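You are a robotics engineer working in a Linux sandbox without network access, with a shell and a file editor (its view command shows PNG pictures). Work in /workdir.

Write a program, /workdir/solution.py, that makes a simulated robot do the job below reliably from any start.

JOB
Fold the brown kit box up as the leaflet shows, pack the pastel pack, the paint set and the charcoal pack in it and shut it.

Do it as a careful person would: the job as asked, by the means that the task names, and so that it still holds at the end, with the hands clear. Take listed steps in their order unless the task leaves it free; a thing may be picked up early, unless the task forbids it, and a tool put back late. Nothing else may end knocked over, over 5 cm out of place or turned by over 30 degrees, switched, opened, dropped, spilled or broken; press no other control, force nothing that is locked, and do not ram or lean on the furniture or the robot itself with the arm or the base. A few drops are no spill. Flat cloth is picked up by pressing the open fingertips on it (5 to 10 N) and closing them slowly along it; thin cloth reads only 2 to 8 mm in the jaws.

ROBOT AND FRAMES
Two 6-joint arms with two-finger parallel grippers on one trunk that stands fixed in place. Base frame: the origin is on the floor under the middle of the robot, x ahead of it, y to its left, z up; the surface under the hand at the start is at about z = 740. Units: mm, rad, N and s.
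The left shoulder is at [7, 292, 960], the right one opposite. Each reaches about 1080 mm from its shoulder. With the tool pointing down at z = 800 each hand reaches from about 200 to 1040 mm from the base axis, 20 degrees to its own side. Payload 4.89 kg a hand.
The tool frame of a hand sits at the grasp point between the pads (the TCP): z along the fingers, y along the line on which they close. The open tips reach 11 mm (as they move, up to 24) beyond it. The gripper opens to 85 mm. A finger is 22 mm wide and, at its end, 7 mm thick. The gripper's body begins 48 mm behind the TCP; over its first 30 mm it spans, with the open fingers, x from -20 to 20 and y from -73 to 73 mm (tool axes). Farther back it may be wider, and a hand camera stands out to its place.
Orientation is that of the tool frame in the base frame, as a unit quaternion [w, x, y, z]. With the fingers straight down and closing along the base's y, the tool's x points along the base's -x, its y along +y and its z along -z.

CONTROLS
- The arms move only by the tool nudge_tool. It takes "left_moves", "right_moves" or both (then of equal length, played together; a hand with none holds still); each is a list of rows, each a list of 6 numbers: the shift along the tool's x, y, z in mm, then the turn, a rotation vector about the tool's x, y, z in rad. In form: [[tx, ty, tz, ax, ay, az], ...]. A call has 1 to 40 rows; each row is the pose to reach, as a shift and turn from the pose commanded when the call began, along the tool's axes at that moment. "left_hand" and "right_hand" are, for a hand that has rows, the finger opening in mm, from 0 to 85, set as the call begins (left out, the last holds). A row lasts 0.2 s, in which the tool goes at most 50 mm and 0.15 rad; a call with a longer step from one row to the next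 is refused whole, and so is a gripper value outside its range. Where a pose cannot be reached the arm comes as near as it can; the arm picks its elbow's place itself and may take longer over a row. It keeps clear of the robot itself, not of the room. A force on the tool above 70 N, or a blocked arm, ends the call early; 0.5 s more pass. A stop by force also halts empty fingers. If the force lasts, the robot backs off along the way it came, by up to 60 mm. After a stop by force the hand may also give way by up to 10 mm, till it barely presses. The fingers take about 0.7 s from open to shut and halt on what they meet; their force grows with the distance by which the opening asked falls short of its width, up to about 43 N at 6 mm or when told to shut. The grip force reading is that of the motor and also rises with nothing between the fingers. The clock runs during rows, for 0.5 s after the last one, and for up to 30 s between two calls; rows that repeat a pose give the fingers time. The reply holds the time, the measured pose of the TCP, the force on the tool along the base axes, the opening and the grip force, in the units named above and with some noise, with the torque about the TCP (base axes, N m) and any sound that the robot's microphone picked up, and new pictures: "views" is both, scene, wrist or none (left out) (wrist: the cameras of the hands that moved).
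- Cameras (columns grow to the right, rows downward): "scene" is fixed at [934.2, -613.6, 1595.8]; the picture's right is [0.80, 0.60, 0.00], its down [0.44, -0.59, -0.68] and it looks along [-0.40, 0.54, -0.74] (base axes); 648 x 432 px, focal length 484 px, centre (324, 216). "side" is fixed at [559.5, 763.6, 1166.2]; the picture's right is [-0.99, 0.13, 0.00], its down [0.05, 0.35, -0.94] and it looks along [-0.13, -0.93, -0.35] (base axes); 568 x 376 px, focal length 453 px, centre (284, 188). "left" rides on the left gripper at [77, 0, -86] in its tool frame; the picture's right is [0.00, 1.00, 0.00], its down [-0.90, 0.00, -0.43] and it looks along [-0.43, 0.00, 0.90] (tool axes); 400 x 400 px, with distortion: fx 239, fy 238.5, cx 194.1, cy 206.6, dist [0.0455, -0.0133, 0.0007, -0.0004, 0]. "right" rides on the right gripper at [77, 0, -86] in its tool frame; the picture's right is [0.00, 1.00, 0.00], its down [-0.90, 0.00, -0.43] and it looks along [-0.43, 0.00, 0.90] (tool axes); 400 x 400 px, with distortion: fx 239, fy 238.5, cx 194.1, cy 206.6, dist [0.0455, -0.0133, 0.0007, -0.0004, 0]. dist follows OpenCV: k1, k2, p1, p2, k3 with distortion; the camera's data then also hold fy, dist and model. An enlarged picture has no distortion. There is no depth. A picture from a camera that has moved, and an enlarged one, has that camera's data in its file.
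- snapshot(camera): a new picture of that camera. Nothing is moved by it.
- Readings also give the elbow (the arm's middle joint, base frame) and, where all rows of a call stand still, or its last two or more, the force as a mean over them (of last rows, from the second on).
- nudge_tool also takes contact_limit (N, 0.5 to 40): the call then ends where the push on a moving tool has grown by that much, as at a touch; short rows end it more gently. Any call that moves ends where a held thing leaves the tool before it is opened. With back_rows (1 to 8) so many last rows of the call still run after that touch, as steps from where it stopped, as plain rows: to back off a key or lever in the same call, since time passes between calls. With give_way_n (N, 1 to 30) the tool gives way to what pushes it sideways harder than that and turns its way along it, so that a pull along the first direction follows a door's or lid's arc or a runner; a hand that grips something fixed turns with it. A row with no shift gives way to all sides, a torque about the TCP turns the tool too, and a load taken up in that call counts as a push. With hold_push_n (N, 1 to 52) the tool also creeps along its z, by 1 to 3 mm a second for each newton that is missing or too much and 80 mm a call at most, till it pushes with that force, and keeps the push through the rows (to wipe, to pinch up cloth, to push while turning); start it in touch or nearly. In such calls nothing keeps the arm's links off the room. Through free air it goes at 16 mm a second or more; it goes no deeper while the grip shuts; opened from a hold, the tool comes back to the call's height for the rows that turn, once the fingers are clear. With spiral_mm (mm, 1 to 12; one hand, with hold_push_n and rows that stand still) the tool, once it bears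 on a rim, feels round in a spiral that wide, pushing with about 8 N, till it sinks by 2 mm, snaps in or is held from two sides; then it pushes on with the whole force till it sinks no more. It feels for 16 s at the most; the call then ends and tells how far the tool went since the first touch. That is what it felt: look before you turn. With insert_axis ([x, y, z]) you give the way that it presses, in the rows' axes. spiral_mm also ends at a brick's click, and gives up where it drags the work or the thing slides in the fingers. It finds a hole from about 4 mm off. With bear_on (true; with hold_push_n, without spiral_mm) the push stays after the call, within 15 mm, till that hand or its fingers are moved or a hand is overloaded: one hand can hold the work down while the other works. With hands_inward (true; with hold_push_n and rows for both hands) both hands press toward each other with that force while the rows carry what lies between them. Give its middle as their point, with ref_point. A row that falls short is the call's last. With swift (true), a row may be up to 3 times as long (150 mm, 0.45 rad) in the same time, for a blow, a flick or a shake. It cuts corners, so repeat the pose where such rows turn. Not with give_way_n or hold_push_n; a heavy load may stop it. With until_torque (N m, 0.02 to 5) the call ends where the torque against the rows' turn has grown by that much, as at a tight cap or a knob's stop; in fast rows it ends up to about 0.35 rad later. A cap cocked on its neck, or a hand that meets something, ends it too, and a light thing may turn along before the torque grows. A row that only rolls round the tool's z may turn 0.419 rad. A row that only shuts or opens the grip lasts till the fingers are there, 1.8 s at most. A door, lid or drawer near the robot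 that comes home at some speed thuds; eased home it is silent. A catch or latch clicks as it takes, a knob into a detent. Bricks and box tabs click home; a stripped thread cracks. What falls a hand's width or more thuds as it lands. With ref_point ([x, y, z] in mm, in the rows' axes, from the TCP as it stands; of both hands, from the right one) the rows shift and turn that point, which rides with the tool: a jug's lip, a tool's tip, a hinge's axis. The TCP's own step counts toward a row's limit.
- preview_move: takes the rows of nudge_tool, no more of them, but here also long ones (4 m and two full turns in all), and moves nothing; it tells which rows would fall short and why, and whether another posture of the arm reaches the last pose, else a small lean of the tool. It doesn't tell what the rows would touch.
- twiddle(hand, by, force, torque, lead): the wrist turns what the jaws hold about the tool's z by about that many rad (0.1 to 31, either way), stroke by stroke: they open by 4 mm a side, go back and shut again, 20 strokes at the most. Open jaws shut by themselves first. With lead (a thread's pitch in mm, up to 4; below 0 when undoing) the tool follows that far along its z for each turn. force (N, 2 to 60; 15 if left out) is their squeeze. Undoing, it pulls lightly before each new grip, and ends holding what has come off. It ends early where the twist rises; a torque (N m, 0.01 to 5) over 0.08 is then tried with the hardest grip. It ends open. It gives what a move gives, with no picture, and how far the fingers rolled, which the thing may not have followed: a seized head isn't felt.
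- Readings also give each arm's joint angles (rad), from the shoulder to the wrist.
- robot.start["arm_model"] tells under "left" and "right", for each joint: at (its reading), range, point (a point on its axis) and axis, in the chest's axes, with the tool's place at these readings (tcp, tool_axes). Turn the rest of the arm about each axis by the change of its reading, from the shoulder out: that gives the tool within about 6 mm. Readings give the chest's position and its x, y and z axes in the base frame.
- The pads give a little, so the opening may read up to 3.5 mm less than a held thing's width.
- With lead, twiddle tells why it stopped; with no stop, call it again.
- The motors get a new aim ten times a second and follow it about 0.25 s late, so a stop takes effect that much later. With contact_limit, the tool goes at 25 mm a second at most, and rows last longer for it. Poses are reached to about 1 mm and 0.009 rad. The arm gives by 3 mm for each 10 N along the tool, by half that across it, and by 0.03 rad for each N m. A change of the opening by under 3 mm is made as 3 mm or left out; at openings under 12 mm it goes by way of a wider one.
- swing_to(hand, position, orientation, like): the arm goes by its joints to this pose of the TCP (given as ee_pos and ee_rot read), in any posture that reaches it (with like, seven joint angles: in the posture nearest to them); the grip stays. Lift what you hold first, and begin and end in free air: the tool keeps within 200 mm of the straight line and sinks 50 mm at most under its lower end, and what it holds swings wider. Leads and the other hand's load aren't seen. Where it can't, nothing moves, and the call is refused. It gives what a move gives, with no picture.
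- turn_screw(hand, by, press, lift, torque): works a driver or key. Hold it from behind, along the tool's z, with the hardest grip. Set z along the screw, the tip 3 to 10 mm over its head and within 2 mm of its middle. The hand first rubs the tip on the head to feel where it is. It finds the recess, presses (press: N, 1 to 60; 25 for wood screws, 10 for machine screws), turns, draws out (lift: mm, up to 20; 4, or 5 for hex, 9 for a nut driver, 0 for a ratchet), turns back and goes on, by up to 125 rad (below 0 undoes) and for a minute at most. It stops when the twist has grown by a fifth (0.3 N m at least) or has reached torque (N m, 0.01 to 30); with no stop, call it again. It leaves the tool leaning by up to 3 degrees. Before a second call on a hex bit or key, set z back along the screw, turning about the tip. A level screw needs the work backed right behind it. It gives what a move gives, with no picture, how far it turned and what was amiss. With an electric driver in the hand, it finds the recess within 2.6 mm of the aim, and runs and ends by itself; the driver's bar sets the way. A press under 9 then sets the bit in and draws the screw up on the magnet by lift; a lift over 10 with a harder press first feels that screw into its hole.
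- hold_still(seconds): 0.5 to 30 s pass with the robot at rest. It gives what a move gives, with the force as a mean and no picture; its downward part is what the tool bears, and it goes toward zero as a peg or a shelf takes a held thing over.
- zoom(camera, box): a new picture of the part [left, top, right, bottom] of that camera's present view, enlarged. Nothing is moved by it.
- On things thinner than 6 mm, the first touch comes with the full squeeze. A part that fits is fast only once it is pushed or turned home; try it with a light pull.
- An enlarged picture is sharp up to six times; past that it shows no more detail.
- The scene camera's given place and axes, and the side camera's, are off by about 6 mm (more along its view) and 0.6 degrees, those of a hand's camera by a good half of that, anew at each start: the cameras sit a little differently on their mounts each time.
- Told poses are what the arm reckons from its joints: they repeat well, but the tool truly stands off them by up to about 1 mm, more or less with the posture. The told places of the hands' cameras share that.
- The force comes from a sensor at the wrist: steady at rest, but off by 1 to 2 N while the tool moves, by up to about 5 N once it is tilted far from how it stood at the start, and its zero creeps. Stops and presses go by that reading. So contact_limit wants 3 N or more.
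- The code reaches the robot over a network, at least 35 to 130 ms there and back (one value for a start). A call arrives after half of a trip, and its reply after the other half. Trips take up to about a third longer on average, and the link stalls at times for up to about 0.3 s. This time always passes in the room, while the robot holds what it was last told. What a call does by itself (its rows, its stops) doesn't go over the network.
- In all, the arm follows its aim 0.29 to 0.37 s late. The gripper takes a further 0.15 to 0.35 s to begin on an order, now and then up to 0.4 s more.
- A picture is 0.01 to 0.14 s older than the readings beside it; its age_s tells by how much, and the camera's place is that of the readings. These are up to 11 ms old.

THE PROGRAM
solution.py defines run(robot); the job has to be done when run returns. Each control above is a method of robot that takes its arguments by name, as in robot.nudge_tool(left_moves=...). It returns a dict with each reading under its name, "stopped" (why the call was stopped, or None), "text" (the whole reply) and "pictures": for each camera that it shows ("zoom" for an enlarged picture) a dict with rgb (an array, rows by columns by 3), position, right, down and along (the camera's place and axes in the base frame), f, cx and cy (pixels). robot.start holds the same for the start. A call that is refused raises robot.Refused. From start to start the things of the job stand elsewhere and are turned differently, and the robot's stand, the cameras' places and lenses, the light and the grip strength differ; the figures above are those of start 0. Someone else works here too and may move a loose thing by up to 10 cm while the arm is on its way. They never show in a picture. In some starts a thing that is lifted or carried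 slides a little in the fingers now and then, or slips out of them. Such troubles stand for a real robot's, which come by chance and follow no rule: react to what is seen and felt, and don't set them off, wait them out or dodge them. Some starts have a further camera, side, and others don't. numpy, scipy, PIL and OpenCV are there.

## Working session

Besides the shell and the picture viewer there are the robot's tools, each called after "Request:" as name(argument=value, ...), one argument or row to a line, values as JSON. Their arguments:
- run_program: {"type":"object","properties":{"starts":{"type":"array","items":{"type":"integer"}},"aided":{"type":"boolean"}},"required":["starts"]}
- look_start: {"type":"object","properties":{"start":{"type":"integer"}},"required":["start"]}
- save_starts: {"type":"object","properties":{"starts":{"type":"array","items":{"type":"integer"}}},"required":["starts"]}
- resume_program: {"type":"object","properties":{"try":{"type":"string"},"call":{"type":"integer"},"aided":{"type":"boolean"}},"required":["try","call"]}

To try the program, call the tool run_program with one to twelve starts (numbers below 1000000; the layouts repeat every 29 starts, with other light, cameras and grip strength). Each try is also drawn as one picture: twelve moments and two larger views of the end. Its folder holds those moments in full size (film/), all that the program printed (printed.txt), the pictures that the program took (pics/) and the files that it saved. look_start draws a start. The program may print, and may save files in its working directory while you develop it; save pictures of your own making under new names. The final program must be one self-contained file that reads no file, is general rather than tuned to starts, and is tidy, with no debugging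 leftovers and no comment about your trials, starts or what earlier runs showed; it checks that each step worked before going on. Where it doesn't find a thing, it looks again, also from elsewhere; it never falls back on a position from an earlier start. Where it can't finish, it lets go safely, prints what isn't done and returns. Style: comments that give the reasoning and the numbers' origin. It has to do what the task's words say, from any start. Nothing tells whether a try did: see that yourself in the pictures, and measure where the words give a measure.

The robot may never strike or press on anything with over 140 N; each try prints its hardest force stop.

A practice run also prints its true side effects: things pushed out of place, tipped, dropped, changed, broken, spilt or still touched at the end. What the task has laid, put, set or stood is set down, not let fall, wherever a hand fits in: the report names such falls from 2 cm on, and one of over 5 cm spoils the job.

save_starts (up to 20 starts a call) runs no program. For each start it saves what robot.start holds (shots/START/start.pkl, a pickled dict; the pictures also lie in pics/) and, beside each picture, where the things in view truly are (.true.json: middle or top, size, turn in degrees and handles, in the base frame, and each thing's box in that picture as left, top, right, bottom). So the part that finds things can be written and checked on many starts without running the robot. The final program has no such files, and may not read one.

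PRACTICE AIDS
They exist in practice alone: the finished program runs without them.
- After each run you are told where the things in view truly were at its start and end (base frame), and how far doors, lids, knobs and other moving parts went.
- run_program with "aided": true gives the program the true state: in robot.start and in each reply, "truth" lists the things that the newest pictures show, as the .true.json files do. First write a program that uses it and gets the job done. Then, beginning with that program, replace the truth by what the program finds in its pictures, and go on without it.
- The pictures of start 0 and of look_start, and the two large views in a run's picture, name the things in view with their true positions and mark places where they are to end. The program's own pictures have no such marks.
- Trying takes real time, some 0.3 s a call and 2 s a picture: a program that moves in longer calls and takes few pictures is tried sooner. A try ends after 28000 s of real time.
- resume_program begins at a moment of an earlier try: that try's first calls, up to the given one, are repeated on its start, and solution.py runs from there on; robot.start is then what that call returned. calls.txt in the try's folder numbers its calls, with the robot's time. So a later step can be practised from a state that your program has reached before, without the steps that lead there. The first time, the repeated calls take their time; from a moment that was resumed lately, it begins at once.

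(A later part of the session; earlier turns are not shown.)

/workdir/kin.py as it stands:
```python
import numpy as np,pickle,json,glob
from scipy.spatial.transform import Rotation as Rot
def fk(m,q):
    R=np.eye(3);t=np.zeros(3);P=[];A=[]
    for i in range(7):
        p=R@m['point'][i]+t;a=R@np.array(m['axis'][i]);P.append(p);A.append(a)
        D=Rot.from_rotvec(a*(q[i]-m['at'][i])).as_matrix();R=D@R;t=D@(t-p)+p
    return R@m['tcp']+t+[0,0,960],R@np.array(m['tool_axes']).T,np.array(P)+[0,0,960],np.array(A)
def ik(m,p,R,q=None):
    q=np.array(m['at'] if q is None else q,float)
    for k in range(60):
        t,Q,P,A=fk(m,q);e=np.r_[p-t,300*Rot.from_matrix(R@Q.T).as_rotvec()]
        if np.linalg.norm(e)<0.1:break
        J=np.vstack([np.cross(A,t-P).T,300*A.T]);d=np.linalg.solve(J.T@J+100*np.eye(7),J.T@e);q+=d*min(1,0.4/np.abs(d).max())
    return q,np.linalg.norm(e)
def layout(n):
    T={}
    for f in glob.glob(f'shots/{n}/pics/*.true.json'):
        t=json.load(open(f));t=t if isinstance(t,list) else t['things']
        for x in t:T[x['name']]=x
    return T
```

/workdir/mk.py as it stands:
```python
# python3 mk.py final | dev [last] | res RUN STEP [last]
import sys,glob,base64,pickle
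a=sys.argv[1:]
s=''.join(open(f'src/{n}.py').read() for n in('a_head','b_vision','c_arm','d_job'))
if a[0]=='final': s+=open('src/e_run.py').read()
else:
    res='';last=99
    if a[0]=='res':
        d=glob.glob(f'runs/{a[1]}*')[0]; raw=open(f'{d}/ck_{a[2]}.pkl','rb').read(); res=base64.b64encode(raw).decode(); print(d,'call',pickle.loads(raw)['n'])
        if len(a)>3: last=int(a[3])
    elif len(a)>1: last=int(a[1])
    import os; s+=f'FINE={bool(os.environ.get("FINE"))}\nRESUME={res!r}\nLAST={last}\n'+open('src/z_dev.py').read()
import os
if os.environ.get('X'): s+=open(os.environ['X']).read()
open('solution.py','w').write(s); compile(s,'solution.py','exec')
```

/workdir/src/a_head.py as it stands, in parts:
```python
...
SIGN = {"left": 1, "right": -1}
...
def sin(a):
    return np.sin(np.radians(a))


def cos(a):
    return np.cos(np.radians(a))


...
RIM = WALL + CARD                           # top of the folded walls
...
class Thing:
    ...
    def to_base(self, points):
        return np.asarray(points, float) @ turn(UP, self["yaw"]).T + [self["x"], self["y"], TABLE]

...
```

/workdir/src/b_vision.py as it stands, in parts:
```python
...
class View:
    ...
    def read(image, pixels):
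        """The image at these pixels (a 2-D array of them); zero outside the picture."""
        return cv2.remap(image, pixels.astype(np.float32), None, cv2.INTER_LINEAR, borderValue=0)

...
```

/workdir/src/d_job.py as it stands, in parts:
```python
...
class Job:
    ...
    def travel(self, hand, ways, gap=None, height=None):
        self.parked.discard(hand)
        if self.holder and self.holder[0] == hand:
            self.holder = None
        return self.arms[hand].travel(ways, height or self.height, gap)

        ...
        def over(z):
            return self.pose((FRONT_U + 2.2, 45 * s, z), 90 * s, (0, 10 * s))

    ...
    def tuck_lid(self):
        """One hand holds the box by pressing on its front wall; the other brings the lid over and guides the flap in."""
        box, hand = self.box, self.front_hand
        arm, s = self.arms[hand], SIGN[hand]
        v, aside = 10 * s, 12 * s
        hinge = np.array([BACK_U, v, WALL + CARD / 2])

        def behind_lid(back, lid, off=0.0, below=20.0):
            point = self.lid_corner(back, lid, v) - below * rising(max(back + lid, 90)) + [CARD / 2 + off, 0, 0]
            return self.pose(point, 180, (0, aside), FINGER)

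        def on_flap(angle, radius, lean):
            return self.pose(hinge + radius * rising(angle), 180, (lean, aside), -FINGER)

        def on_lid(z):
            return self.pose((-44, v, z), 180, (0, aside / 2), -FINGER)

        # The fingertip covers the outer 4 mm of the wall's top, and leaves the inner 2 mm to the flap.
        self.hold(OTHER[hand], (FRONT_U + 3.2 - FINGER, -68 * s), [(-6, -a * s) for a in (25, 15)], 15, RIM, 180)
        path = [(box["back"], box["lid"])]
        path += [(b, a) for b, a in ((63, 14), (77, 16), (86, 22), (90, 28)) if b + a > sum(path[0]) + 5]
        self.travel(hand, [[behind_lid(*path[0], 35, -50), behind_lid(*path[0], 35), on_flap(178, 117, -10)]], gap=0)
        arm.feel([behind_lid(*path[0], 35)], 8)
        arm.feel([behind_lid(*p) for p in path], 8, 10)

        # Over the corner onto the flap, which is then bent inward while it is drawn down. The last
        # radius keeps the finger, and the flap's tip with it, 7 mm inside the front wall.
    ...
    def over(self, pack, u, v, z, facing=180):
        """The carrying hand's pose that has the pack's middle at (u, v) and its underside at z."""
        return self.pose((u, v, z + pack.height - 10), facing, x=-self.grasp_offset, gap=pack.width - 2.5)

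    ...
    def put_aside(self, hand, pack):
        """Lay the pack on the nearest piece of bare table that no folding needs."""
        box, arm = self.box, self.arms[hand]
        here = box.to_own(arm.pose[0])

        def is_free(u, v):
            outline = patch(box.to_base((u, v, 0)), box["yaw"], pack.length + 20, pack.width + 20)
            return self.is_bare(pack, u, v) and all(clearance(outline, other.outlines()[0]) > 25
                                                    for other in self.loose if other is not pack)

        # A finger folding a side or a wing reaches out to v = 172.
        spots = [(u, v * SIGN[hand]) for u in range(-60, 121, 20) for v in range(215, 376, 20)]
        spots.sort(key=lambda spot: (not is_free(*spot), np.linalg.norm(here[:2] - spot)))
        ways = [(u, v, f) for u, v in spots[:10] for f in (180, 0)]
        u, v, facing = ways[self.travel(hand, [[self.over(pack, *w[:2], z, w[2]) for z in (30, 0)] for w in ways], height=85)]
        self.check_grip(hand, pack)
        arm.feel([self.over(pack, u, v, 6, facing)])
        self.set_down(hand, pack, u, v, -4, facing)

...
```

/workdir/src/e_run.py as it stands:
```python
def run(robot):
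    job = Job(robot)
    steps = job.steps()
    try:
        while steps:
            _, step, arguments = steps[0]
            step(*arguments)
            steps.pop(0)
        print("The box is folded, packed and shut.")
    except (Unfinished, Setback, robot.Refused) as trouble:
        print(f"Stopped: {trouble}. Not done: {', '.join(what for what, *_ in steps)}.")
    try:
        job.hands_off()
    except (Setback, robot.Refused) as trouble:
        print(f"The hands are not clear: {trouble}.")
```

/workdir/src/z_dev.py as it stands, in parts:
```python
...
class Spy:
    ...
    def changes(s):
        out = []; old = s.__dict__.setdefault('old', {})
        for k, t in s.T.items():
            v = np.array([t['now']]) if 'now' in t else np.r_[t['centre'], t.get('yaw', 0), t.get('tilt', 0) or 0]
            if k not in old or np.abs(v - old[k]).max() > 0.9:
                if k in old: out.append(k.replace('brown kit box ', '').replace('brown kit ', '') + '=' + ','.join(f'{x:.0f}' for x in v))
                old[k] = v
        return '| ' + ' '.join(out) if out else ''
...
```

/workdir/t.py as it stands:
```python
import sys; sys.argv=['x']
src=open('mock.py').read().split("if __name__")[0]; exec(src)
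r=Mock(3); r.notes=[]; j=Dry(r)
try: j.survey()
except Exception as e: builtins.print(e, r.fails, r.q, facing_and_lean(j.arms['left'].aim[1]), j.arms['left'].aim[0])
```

```bash
cd /workdir && export OMP_NUM_THREADS=1; sed -i "s/Mock(3)/Mock(0)/; s/'left'/'right'/g" t.py; python3 t.py; grep -n "def unwind" -A12 src/c_arm.py
```

```text
the right arm cannot get there [('r', 'park', {'roll': -105}), ('r', 'park', {'roll': -127}), ('r', 'park', {'roll': -105}), ('r', 'park', {'roll': -127}), ('r', 'park', {'roll': -108}), ('r', 'park', {'roll': -127})] {'left': array([ 0.1, -0.2,  0. ,  2.1,  1.9,  1.6, -0.9]), 'right': array([0.4, 0. , 0. , 1.7, 1.4, 1.8, 2.6])} (np.float64(55.000000000000014), array([12.9, 18.4])) [ 401.5 -173.3 1062.4]
110:    def unwind(self):
111-        """The wrist rolls 175 degrees to either side: from the middle, the short way round is the right one."""
112-        roll = np.degrees(self.reply[f"{self.name}_joint angles"][-1])
113-        if abs(roll) > 20:
114-            place, (facing, lean) = self.aim[0], facing_and_lean(self.aim[1])
115-            turned = [(place, attitude(facing - roll * t, lean)) for t in (0.5, 1, 1)]
116-            if self.can_follow(turned):
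117-                self.move(turned)
118-                self.aim = self.pose
119-
120-    def travel(self, ways, height, gap=None):
121-        """Go, at this height or above, to the first pose of the first way that the arm can follow.
122-
```

```bash
cd /workdir && export OMP_NUM_THREADS=1; sed -i 's/roll = np.degrees(self.reply\[f"{self.name}_joint angles"\]\[-1\])/roll = SIGN[self.name] * np.degrees(self.reply[f"{self.name}_joint angles"][-1])     # the arms are mirrored/' src/c_arm.py; time python3 mock.py | grep -v '\] $'
```

```text
1 [376.0, 52.0] 19 [] tuck_lid.grip=-10
12 [450.0, -153.0] -34 [] FAIL[('r', 'put_aside', {'elbow': -4})] tuck_lid.grip=-10
18 [367.0, -23.0] -6 [] fold.body=-0
real	0m48.430s
user	1m33.300s
sys	0m0.105s
```

```bash
cd /workdir && export OMP_NUM_THREADS=1; sed -i 's/v, aside = 10 \* s, 12 \* s/v, aside = 15 * s, 12 * s/' src/d_job.py; W=1 python3 mock.py | grep -o '^[0-9]* \|tuck_lid[^ ]*\|hold\.[^ ]*' | tr '\n' ' '; FINE=1 python3 mk.py res 040 10
```

```text
0  1  2  3  4  5  6  7  8  9  10  11  12  13  14  15  16  17  18  hold.elbow=1 19  20  21  22  23  24  25  26  27  28  runs/040_start2 call 728
```

Request:
resume_program(
  try="040_start2",
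  call=728,
  aided=true,
)

```text
start 2: the program ran to its end; ended at 1235 s after 4 calls; force stops 0; side effects: none; picture: runs/041_start2/film.png
truly, at the start (base frame, mm): brown kit box middle [425.0, -108.0, 741.0], turned -73.0 degrees; pastel pack middle [359.0, 138.0, 749.0], turned -92.0 degrees; brown kit box inside top [426.0, -108.0, 742.0], turned -73.0 degrees; paint set middle [342.0, -332.0, 748.0], turned 124.0 degrees; charcoal pack middle [499.0, -355.0, 748.0], turned -172.0 degrees; brown kit box left lid wing middle [568.0, 44.0, 741.0], turned to 0.0 degrees (shut 90.0, open 0.0); brown kit box lid middle [595.0, -55.0, 741.0], turned to -0.0 degrees (shut 90.0, open 0.0); brown kit box left back ear middle [478.0, 26.0, 741.0], turned to 0.0 degrees (shut 90.0, open 0.0); brown kit box back wall middle [512.0, -81.0, 741.0], turned to -0.0 degrees (shut 90.0, open 0.0); brown kit box lid flap middle [675.0, -30.0, 741.0], turned to -0.0 degrees (shut 90.0, open 0.0); brown kit box left side middle [391.0, 0.0, 741.0], turned to -0.0 degrees (shut 90.0, open 0.0); brown kit box right lid wing middle [629.0, -152.0, 741.0], turned to 0.0 degrees (shut 90.0, open 0.0); brown kit box right back ear middle [545.0, -188.0, 741.0], turned to 0.0 degrees (shut 90.0, open 0.0); brown kit box right side middle [458.0, -216.0, 741.0], turned to -0.0 degrees (shut 90.0, open 0.0); leaflet middle [860.0, -158.0, 873.0], turned -108.0 degrees; brown kit box left front ear middle [304.0, -28.0, 741.0], turned to -0.0 degrees (shut 90.0, open 0.0)
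truly, at the end (base frame, mm): brown kit box middle [384.0, -125.0, 741.0], turned -76.0 degrees; pastel pack middle [342.0, 81.0, 749.0], turned -14.0 degrees; brown kit box inside top [385.0, -124.0, 742.0], turned -76.0 degrees; paint set middle [403.0, -166.0, 750.0], turned 17.0 degrees; charcoal pack middle [391.0, -123.0, 750.0], turned -163.0 degrees; brown kit box left lid wing middle [493.0, -15.0, 837.0], turned to 97.1 degrees (shut 90.0, open 0.0); brown kit box right lid wing middle [531.0, -171.0, 837.0], turned to 96.7 degrees (shut 90.0, open 0.0); brown kit box right side middle [404.0, -209.0, 768.0], turned to 89.1 degrees (shut 90.0, open 0.0); brown kit box right back ear middle [460.0, -166.0, 768.0], turned to 86.3 degrees (shut 90.0, open 0.0); brown kit box lid flap middle [561.0, -81.0, 890.0], turned to 48.1 degrees (shut 90.0, open 0.0); brown kit box wall top middle [323.0, -140.0, 794.0], turned to 82.7 degrees (shut 90.0, open 0.0); brown kit box lid middle [524.0, -90.0, 822.0], turned to 7.0 degrees (shut 90.0, open 0.0); brown kit box inner wall middle [326.0, -139.0, 768.0], turned to 96.5 degrees (shut 90.0, open 0.0); brown kit box front wall middle [321.0, -140.0, 768.0], turned to 89.5 degrees (shut 90.0, open 0.0); brown kit box left back ear middle [432.0, -53.0, 768.0], turned to 86.2 degrees (shut 90.0, open 0.0); brown kit box left side middle [363.0, -41.0, 768.0], turned to 89.1 degrees (shut 90.0, open 0.0)
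truly, parts that move: brown kit box left lid wing turns from 90 (shut) to 0 (open) degrees: 0 at the start, 0 to 163.9 on the way, 97.1 at the end; brown kit box lid turns from 90 (shut) to 0 (open) degrees: -0 at the start, -0 to 18.4 on the way, 7 at the end; brown kit box left back ear turns from 90 (shut) to 0 (open) degrees: 0 at the start, 0 to 86.3 on the way, 86.2 at the end; brown kit box back wall turns from 90 (shut) to 0 (open) degrees: -0 at the start, -0.2 to 90.5 on the way, 41.4 at the end; brown kit box lid flap turns from 90 (shut) to 0 (open) degrees: -0 at the start, -0 to 114.5 on the way, 48.1 at the end; brown kit box left side turns from 90 (shut) to 0 (open) degrees: -0 at the start, -0 to 89.1 on the way, 89.1 at the end; brown kit box right lid wing turns from 90 (shut) to 0 (open) degrees: 0 at the start, 0 to 163.4 on the way, 96.7 at the end; brown kit box right back ear turns from 90 (shut) to 0 (open) degrees: 0 at the start, 0 to 90 on the way, 86.3 at the end
FAILED shutting the lid KeyError('centre')
```

```bash
cd /workdir; sed -i "s/np.r_\[t\['centre'\], t.get('yaw', 0), t.get('tilt', 0) or 0\]/np.r_[t.get('centre', [0, 0, 0]), t.get('yaw', 0), t.get('tilt', 0) or 0]/" src/z_dev.py; FINE=1 python3 mk.py res 040 10
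```

```text
runs/040_start2 call 728
```

Request:
resume_program(
  try="040_start2",
  call=728,
  aided=true,
)

```text
start 2: the program ran to its end; ended at 1360 s after 66 calls; force stops 0; side effects: none; picture: runs/042_start2/film.png
truly, at the start (base frame, mm): brown kit box middle [425.0, -108.0, 741.0], turned -73.0 degrees; pastel pack middle [359.0, 138.0, 749.0], turned -92.0 degrees; brown kit box inside top [426.0, -108.0, 742.0], turned -73.0 degrees; paint set middle [342.0, -332.0, 748.0], turned 124.0 degrees; charcoal pack middle [499.0, -355.0, 748.0], turned -172.0 degrees; brown kit box left lid wing middle [568.0, 44.0, 741.0], turned to 0.0 degrees (shut 90.0, open 0.0); brown kit box lid middle [595.0, -55.0, 741.0], turned to -0.0 degrees (shut 90.0, open 0.0); brown kit box left back ear middle [478.0, 26.0, 741.0], turned to 0.0 degrees (shut 90.0, open 0.0); brown kit box back wall middle [512.0, -81.0, 741.0], turned to -0.0 degrees (shut 90.0, open 0.0); brown kit box lid flap middle [675.0, -30.0, 741.0], turned to -0.0 degrees (shut 90.0, open 0.0); brown kit box left side middle [391.0, 0.0, 741.0], turned to -0.0 degrees (shut 90.0, open 0.0); brown kit box right lid wing middle [629.0, -152.0, 741.0], turned to 0.0 degrees (shut 90.0, open 0.0); brown kit box right back ear middle [545.0, -188.0, 741.0], turned to 0.0 degrees (shut 90.0, open 0.0); brown kit box right side middle [458.0, -216.0, 741.0], turned to -0.0 degrees (shut 90.0, open 0.0); leaflet middle [860.0, -158.0, 873.0], turned -108.0 degrees; brown kit box left front ear middle [304.0, -28.0, 741.0], turned to -0.0 degrees (shut 90.0, open 0.0)
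truly, at the end (base frame, mm): brown kit box middle [384.0, -125.0, 741.0], turned -76.0 degrees; pastel pack middle [342.0, 81.0, 749.0], turned -14.0 degrees; paint set middle [403.0, -166.0, 750.0], turned 17.0 degrees; charcoal pack middle [391.0, -123.0, 750.0], turned -163.0 degrees; brown kit box right lid wing middle [405.0, -203.0, 774.0], turned to 96.0 degrees (shut 90.0, open 0.0); brown kit box right side middle [405.0, -209.0, 768.0], turned to 89.3 degrees (shut 90.0, open 0.0); brown kit box left lid wing middle [367.0, -47.0, 774.0], turned to 96.4 degrees (shut 90.0, open 0.0); brown kit box left side middle [363.0, -41.0, 768.0], turned to 89.3 degrees (shut 90.0, open 0.0); brown kit box left back ear middle [431.0, -54.0, 768.0], turned to 89.5 degrees (shut 90.0, open 0.0); brown kit box lid middle [389.0, -124.0, 794.0], turned to 92.4 degrees (shut 90.0, open 0.0); brown kit box back wall middle [448.0, -110.0, 768.0], turned to 87.8 degrees (shut 90.0, open 0.0); brown kit box wall top middle [323.0, -140.0, 794.0], turned to 84.6 degrees (shut 90.0, open 0.0); brown kit box lid flap middle [329.0, -139.0, 771.0], turned to 86.2 degrees (shut 90.0, open 0.0); brown kit box inner wall middle [325.0, -140.0, 768.0], turned to 95.8 degrees (shut 90.0, open 0.0); brown kit box front wall middle [321.0, -141.0, 768.0], turned to 89.5 degrees (shut 90.0, open 0.0)
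truly, parts that move: brown kit box left lid wing turns from 90 (shut) to 0 (open) degrees: 0 at the start, 0 to 97.1 on the way, 96.4 at the end; brown kit box lid turns from 90 (shut) to 0 (open) degrees: -0 at the start, -0 to 92.4 on the way, 92.4 at the end; brown kit box left back ear turns from 90 (shut) to 0 (open) degrees: 0 at the start, 0 to 90 on the way, 89.5 at the end; brown kit box back wall turns from 90 (shut) to 0 (open) degrees: -0 at the start, -0 to 90.5 on the way, 87.8 at the end; brown kit box lid flap turns from 90 (shut) to 0 (open) degrees: -0 at the start, -0 to 100.3 on the way, 86.2 at the end; brown kit box left side turns from 90 (shut) to 0 (open) degrees: -0 at the start, -0 to 89.3 on the way, 89.3 at the end; brown kit box right lid wing turns from 90 (shut) to 0 (open) degrees: 0 at the start, 0 to 96.7 on the way, 96 at the end; brown kit box right back ear turns from 90 (shut) to 0 (open) degrees: 0 at the start, 0 to 90 on the way, 89.5 at the end
shutting the lid: the left arm fell short
done 793 1358.5
```

```bash
cd /workdir; grep -v "preview\|lift:\|park:\|look:" runs/042*/log.txt | sed -E 's/<shut:[0-9]+//; s/<<module>:75//' | head -60 | cut -c1-250
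```

```text
STEP 10 #728 t0 shutting the lid
  #730 t1232 l fine:1473<travel:555<travel:626 tip[ 30.7 104.9 334.2] F[ 0.3  0.7 -0.4] g51.2   
SETBACK #730 t1232 the left arm fell short
  #732 t1234 l fine:1473<travel:555<travel:626 tip[134.6 304.5 260. ] F[0.5 0.8 0.2] g51.2   
  #734 t1237 l fine:1473<travel:555<travel:626 tip[ 29.7  78.3 318.5] F[0.8 1.1 0. ] g51.2   
  #737 t1240 l fine:1473<travel:555<travel:626 tip[133.3 305.4 260.6] F[ 0.6  0.4 -0.2] g51.2   
  #739 t1243 r fine:1473<travel:555<travel:626 tip[ 31.1 -78.2 314.4] F[-0.9 -0.4  0.6] g35.2   
  #742 t1247 r fine:1473<travel:555<travel:626 tip[ -51.1 -329.3  256.8] F[-0.7  0.2  0.9] g35.2   
LOOK #742 t1247 read_box  ag 0.95 cpu0.1 box(383,-126,14) dpos [-0.7 -0.8] dyaw -0.1 fron=90/90 top=88/83 inne=92/96 back=40/41 lid=10/7 flap=48/48 lside=90/89 lfear=90 lbear=86/86 lwing=96/97 rside=90/89 rfear=90 rbear=87/86 rwing=97/97 paste d[  33
  #744 t1249 l fine:1473<travel:555<travel:626 tip[ 49.8 103.8 303.8] F[0.7 1.1 0. ] g51.2   
  #747 t1252 l fine:1473<travel:555<travel:626 tip[124.3 309.5 259.8] F[0.8 0.4 0. ] g51.2   
  #749 t1255 r fine:1473<travel:555<travel:626 tip[  50.4 -103.9  302.4] F[-0.4  0.1  0.7] g35.2   
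  #752 t1258 r fine:1473<travel:555<travel:626 tip[ -34.2 -331.3  256.8] F[-0.7  0.1  1.1] g35.2   
LOOK #752 t1258 read_box  ag 0.94 cpu2.0 box(383,-126,14) dpos [-1.4 -1.3] dyaw 0.0 fron=90/90 top=88/83 inne=92/96 back=41/41 lid=8/7 flap=48/48 lside=90/89 lfear=90 lbear=86/86 lwing=96/97 rside=90/89 rfear=90 rbear=87/86 rwing=97/97 paste d[  33.9
  #754 t1264 l fine:1473<travel:555<travel:626 tip[-71.9  68.2 113.9] F[0.8 1.2 0.7] g0.0   
  #755 t1267 l <genexpr>:1474<fine:1474<feel:506 tip[-72.2  68.4  62.7] F[0.8 0.9 0.6] g0.0   
  #756 t1269 l fine:1473<hold:829<tuck_lid:1194 tip[-72.   67.9  54.8] F[ 0.6  3.5 15.1] g0.0   | paint set=403,-166,751,17,0
  #758 t1273 r fine:1473<travel:555<travel:626 tip[233.4 -16.3 176.7] F[-1.   0.7  0.7] g0.0   
  #759 t1277 r <genexpr>:1474<fine:1474<feel:506 tip[232.9 -14.7 106.7] F[-0.9 -0.2  1.1] g0.0   
  #760 t1279 r <genexpr>:1474<fine:1474<feel:506 tip[198.1 -14.7 107.4] F[-0.6 -0.   0.6] g0.0   
  #761 t1283 r <genexpr>:1474<fine:1474<feel:506 tip[128.6 -15.2 146.6] F[-0.3  0.6  0.4] g0.0   | lid=9 left back ear=88 right back ear=88 back wall=67
  #762 t1286 r <genexpr>:1474<fine:1474<feel:506 tip[ 83.2 -15.2 153.7] F[-0.3 -0.   0.4] g0.0   | lid=11 back wall=81
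  #763 t1288 r <genexpr>:1474<fine:1474<feel:506 tip[ 49.1 -15.4 150.1] F[-0.5  0.2  0.7] g0.0   | lid=16 left back ear=90 right back ear=90 back wall=90
  #764 t1289 r <genexpr>:1474<fine:1474<feel:506 tip[ 29.3 -14.9 143.4] F[-0.3 -0.2  1.3] g0.0   | lid=28
  #765 t1291 r <genexpr>:1474<fine:1474<feel:506 tip[ 17.6 -15.  163.9] F[-0.1  0.1  0.4] g0.0   | box=384,-125,742,-76,1 paint set=403,-166,751,17,1 charcoal pack=391,-123,751,-163,1
  #766 t1293 r <genexpr>:1474<fine:1474<feel:506 tip[-26.1 -15.6 173.3] F[-1.   0.6  0.6] g0.0   | box=384,-125,741,-76,0 paint set=403,-166,751,17,0 charcoal pack=391,-123,750,-163,0 lid flap=50
  #767 t1296 r <genexpr>:1474<fine:1474<feel:506 tip[-49.  -15.3 139.7] F[-0.6  0.5  1.9] g0.0   | lid flap=74 lid=39
  #768 t1298 r <genexpr>:1474<fine:1474<feel:506 tip[-55.8 -14.9 110.7] F[-1.4 -0.2  1.8] g0.0   | paint set=403,-166,750,17,0 lid flap=87 lid=54
  #769 t1299 r <genexpr>:1474<fine:1474<feel:506 tip[-58.2 -15.   88.2] F[-2.  -0.4  1.8] g0.0   | lid flap=96 lid=65
  #770 t1300 r <genexpr>:1474<fine:1474<feel:506 tip[-61.2 -15.5  71.8] F[-1.9 -0.1  1.9] g0.0   | lid flap=100 lid=71
  #771 t1302 r <genexpr>:1474<fine:1474<feel:506 tip[-63.  -15.2  55.9] F[-2.1 -0.6  2.8] g0.0   | lid=78 back wall=87
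  #772 t1303 r <genexpr>:1474<fine:1474<tuck_lid:1208 tip[-78.5 -15.3  57.6] F[-0.5 -0.7  1.3] g0.0   | paint set=403,-166,751,17,0 lid flap=95
  #773 t1305 r <genexpr>:1474<fine:1474<tuck_lid:1208 tip[-83.6 -14.7 125.1] F[-0.8  0.1  0.9] g0.0   
  #774 t1306 r <genexpr>:1474<fine:1474<tuck_lid:1208 tip[-54.7 -15.4 123.5] F[-0.9  0.   0.8] g0.0   
  #775 t1313 r <genexpr>:1474<fine:1474<tuck_lid:1209 tip[-53.5 -15.2  55.3] F[-1.4  0.3  3.3] g0.0 STOP in row 26 (right hand): the force on the tool changed by as much as was asked; the  | wall top=85 lid flap=86 lid=92 back wall=88
  #776 t1333 r tuck_lid:1210 tip[-54.2 -14.9  55.5] F[ 0.3 -0.4  3.2] g0.0   
  #777 t1336 r <genexpr>:1474<fine:1474<tuck_lid:1211 tip[-56.  -15.6  99.6] F[-0.6 -0.2  0.5] g0.0   
  #780 t1341 r fine:1473<travel:555<travel:626 tip[ -35.2 -332.   255.9] F[-0.8 -0.1  0.9] g0.0   
  #783 t1347 l fine:1473<travel:555<travel:626 tip[126.4 308.2 256.9] F[0.8 0.5 0.4] g0.0   
  #785 t1350 l fine:1473<travel:555<travel:626 tip[ 49.3 103.8 301.1] F[1.  1.7 0.1] g0.0   
  #788 t1352 l fine:1473<travel:555<travel:626 tip[127.  307.9 255.6] F[0.9 0.9 0.3] g0.0   
  #790 t1356 r fine:1473<travel:555<travel:626 tip[  49.3 -102.5  300.6] F[-0.3  0.7  0.4] g0.0   
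  #793 t1358 r fine:1473<travel:555<travel:626 tip[ -34.  -332.1  256.7] F[-0.5 -0.5  0.3] g0.0   
LOOK #793 t1358 read_box  ag 0.95 cpu1.7 box(383,-127,14) dpos [-1.1 -1.5] dyaw -0.2 fron=90/90 top=88/85 inne=92/96 back=87/88 lid=92/92 flap=69/86 lside=90/89 lfear=90 lbear=86/90 lwing=96/96 rside=90/89 rfear=90 rbear=87/90 rwing=97/96 paste d[  3
DONE 793 1358.5
LOOK #794 t1358 end box(383,-127,14) dpos [-1.1 -1.5] dyaw -0.2 fron=90/90 top=88/85 inne=92/96 back=87/88 lid=92/92 flap=69/86 lside=90/89 lfear=90 lbear=86/90 lwing=96/96 rside=90/89 rfear=90 rbear=87/90 rwing=97/96 paste d[  33.9 -160.2] 30
```

View /workdir/runs/042_start2/film.png

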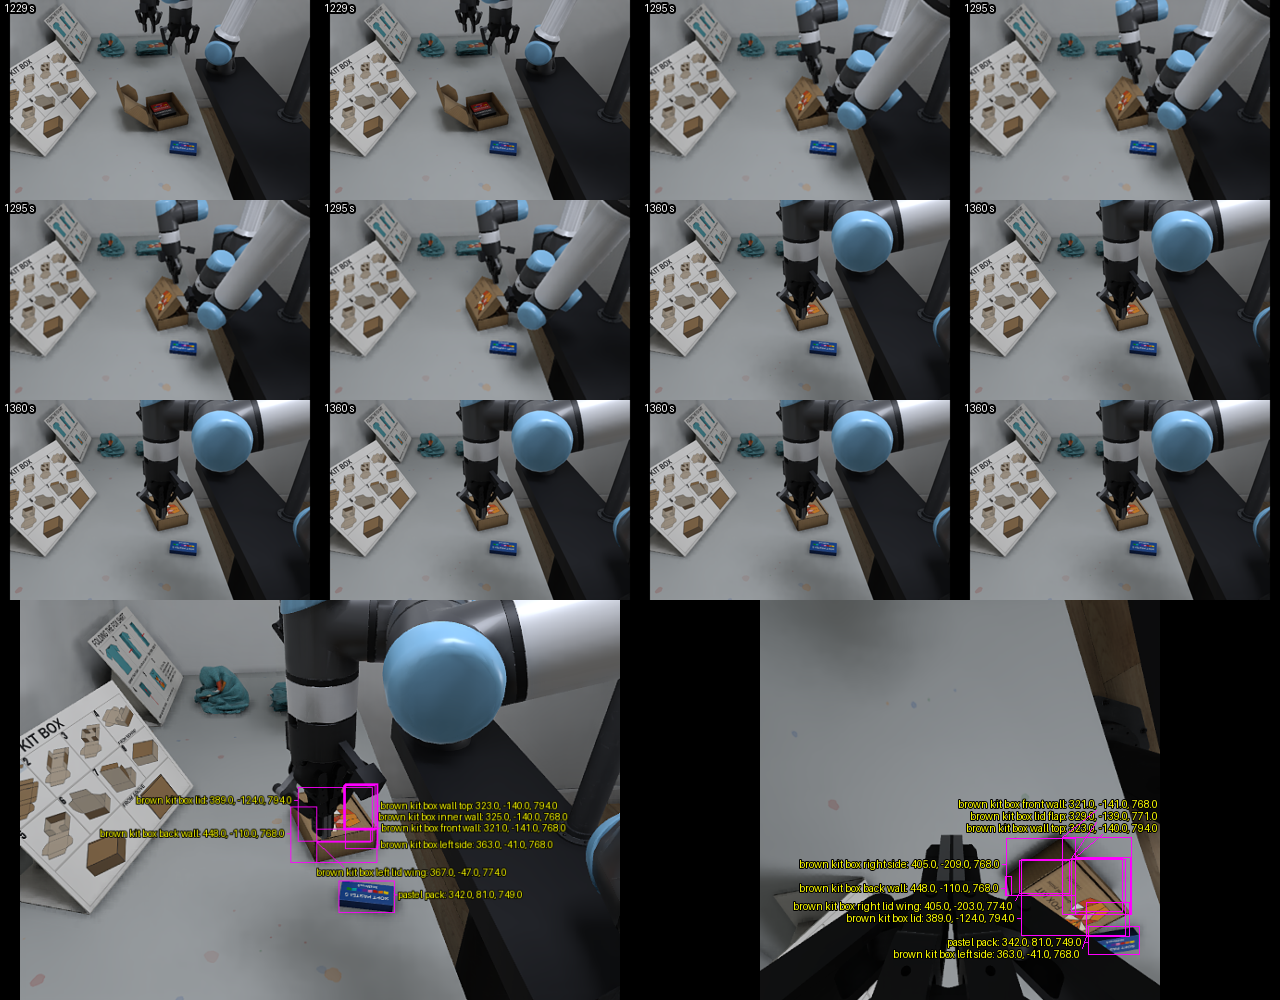

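```bash
cd /workdir && export OMP_NUM_THREADS=1; python3 - <<'E'
from kin import layout
import numpy as np
names=set()
for n in range(29):
    T=layout(n); names|={k for k in T if not k.startswith('brown')}
    L=T.get('leaflet'); b=T['brown kit box']
    if L:
        a=np.radians(L['yaw']+90); d=np.array([np.cos(a),np.sin(a)]); w=np.array([d[1],-d[0]]); c=np.array(L['centre'][:2])-96.5*d
        print(n,b['centre'][:2],round(b['yaw']+90),np.round(c+210*w),np.round(c-210*w), [(k[:4],np.round(T[k]['centre'][:2]).astype(int).tolist()) for k in('pastel pack','paint set','charcoal pack')])
print(names)
E
```

```text
1 [376.0, 52.0] 19 [ 728. -102.] [684. 316.] [('past', [361, 372]), ('pain', [306, -174]), ('char', [456, -159])]
2 [425.0, -108.0] 17 [ 703. -328.] [833.  72.] [('past', [359, 138]), ('pain', [342, -332]), ('char', [499, -355])]
3 [423.0, 3.0] 31 [ 797. -322.] [731.  93.] [('past', [391, 242]), ('pain', [381, -342]), ('char', [496, -312])]
5 [457.0, -26.0] 0 [ 740. -225.] [776. 194.] [('past', [366, 190]), ('pain', [394, -314]), ('char', [509, -335])]
6 [417.0, 70.0] -6 [ 745. -221.] [752. 199.] [('past', [406, 333]), ('pain', [343, -225]), ('char', [486, -187])]
9 [388.0, 44.0] -10 [ 640. -270.] [763. 132.] [('past', [330, 255]), ('pain', [360, -229]), ('char', [426, -314])]
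10 [489.0, 53.0] -17 [ 842. -173.] [769. 241.] [('past', [402, 232]), ('pain', [401, -221]), ('char', [550, -245])]
13 [417.0, 43.0] 13 [ 685. -223.] [721. 196.] [('past', [353, 214]), ('pain', [294, -228]), ('char', [460, -276])]
14 [424.0, -23.0] 16 [ 729. -214.] [788. 202.] [('past', [400, 184]), ('pain', [354, -336]), ('char', [469, -315])]
17 [379.0, -51.0] 15 [ 693. -196.] [715. 224.] [('past', [361, 246]), ('pain', [346, -354]), ('char', [457, -333])]
18 [367.0, -23.0] -6 [ 690. -137.] [705. 283.] [('past', [338, 280]), ('pain', [302, -220]), ('char', [428, -208])]
19 [450.0, -29.0] 16 [ 810. -241.] [709. 166.] [('past', [392, 206]), ('pain', [381, -341]), ('char', [489, -355])]
20 [368.0, 31.0] -27 [ 740. -281.] [681. 135.] [('past', [330, 262]), ('pain', [306, -250]), ('char', [445, -254])]
21 [418.0, -42.0] -15 [ 689. -285.] [725. 134.] [('past', [329, 251]), ('pain', [332, -310]), ('char', [464, -363])]
22 [389.0, -15.0] -4 [ 692. -280.] [728. 139.] [('past', [330, 251]), ('pain', [314, -300]), ('char', [417, -258])]
23 [448.0, -79.0] -33 [ 793. -352.] [800.  68.] [('past', [462, 175]), ('pain', [437, -340]), ('char', [522, -308])]
24 [468.0, -13.0] 30 [ 775. -209.] [753. 211.] [('past', [381, 263]), ('pain', [385, -297]), ('char', [506, -316])]
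26 [463.0, 7.0] -18 [ 782. -220.] [818. 199.] [('past', [462, 289]), ('pain', [422, -255]), ('char', [552, -294])]
27 [474.0, 33.0] 31 [ 792. -254.] [814. 166.] [('past', [394, 223]), ('pain', [426, -263]), ('char', [556, -221])]
{'charcoal pack', 'leaflet', 'paint set', 'fox t-shirt', 'folded shirt', 'pastel pack'}
```

```bash
cd /workdir && export OMP_NUM_THREADS=1; python3 - <<'E'
s=open('src/d_job.py').read()
old=s[s.index("        # A finger folding a side or a wing reaches"):s.index("        u, v, facing = ways[self.travel(hand, [[self.over(pack, *w")]
new='''        # A finger folding a side or a wing reaches out to v = 172. The table begins 230 mm from the
        # robot, and the leaflet stands behind the blank.
        spots = [(u, v * SIGN[hand]) for u in range(-160, 241, 20) for v in range(215, 376, 20)]
        spots = [spot for spot in spots if 310 < box.to_base((*spot, 0))[0] < 570]
        spots.sort(key=lambda spot: (not is_free(*spot), np.linalg.norm(here[:2] - spot)))
        ways = [(u, v, f) for u, v in spots[:4] + spots[4:44:4] for f in (180, 0)]
'''
s=s.replace(old,new)
s=s.replace("for a in (25, 15)], 15, RIM, 180)","for a in (25, 15)], 20, RIM, 180)")
open('src/d_job.py','w').write(s)
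E
python3 mock.py | grep -v '\] $'; python3 mk.py dev
```

```text
18 [367.0, -23.0] -6 [] fold.body=-0
```

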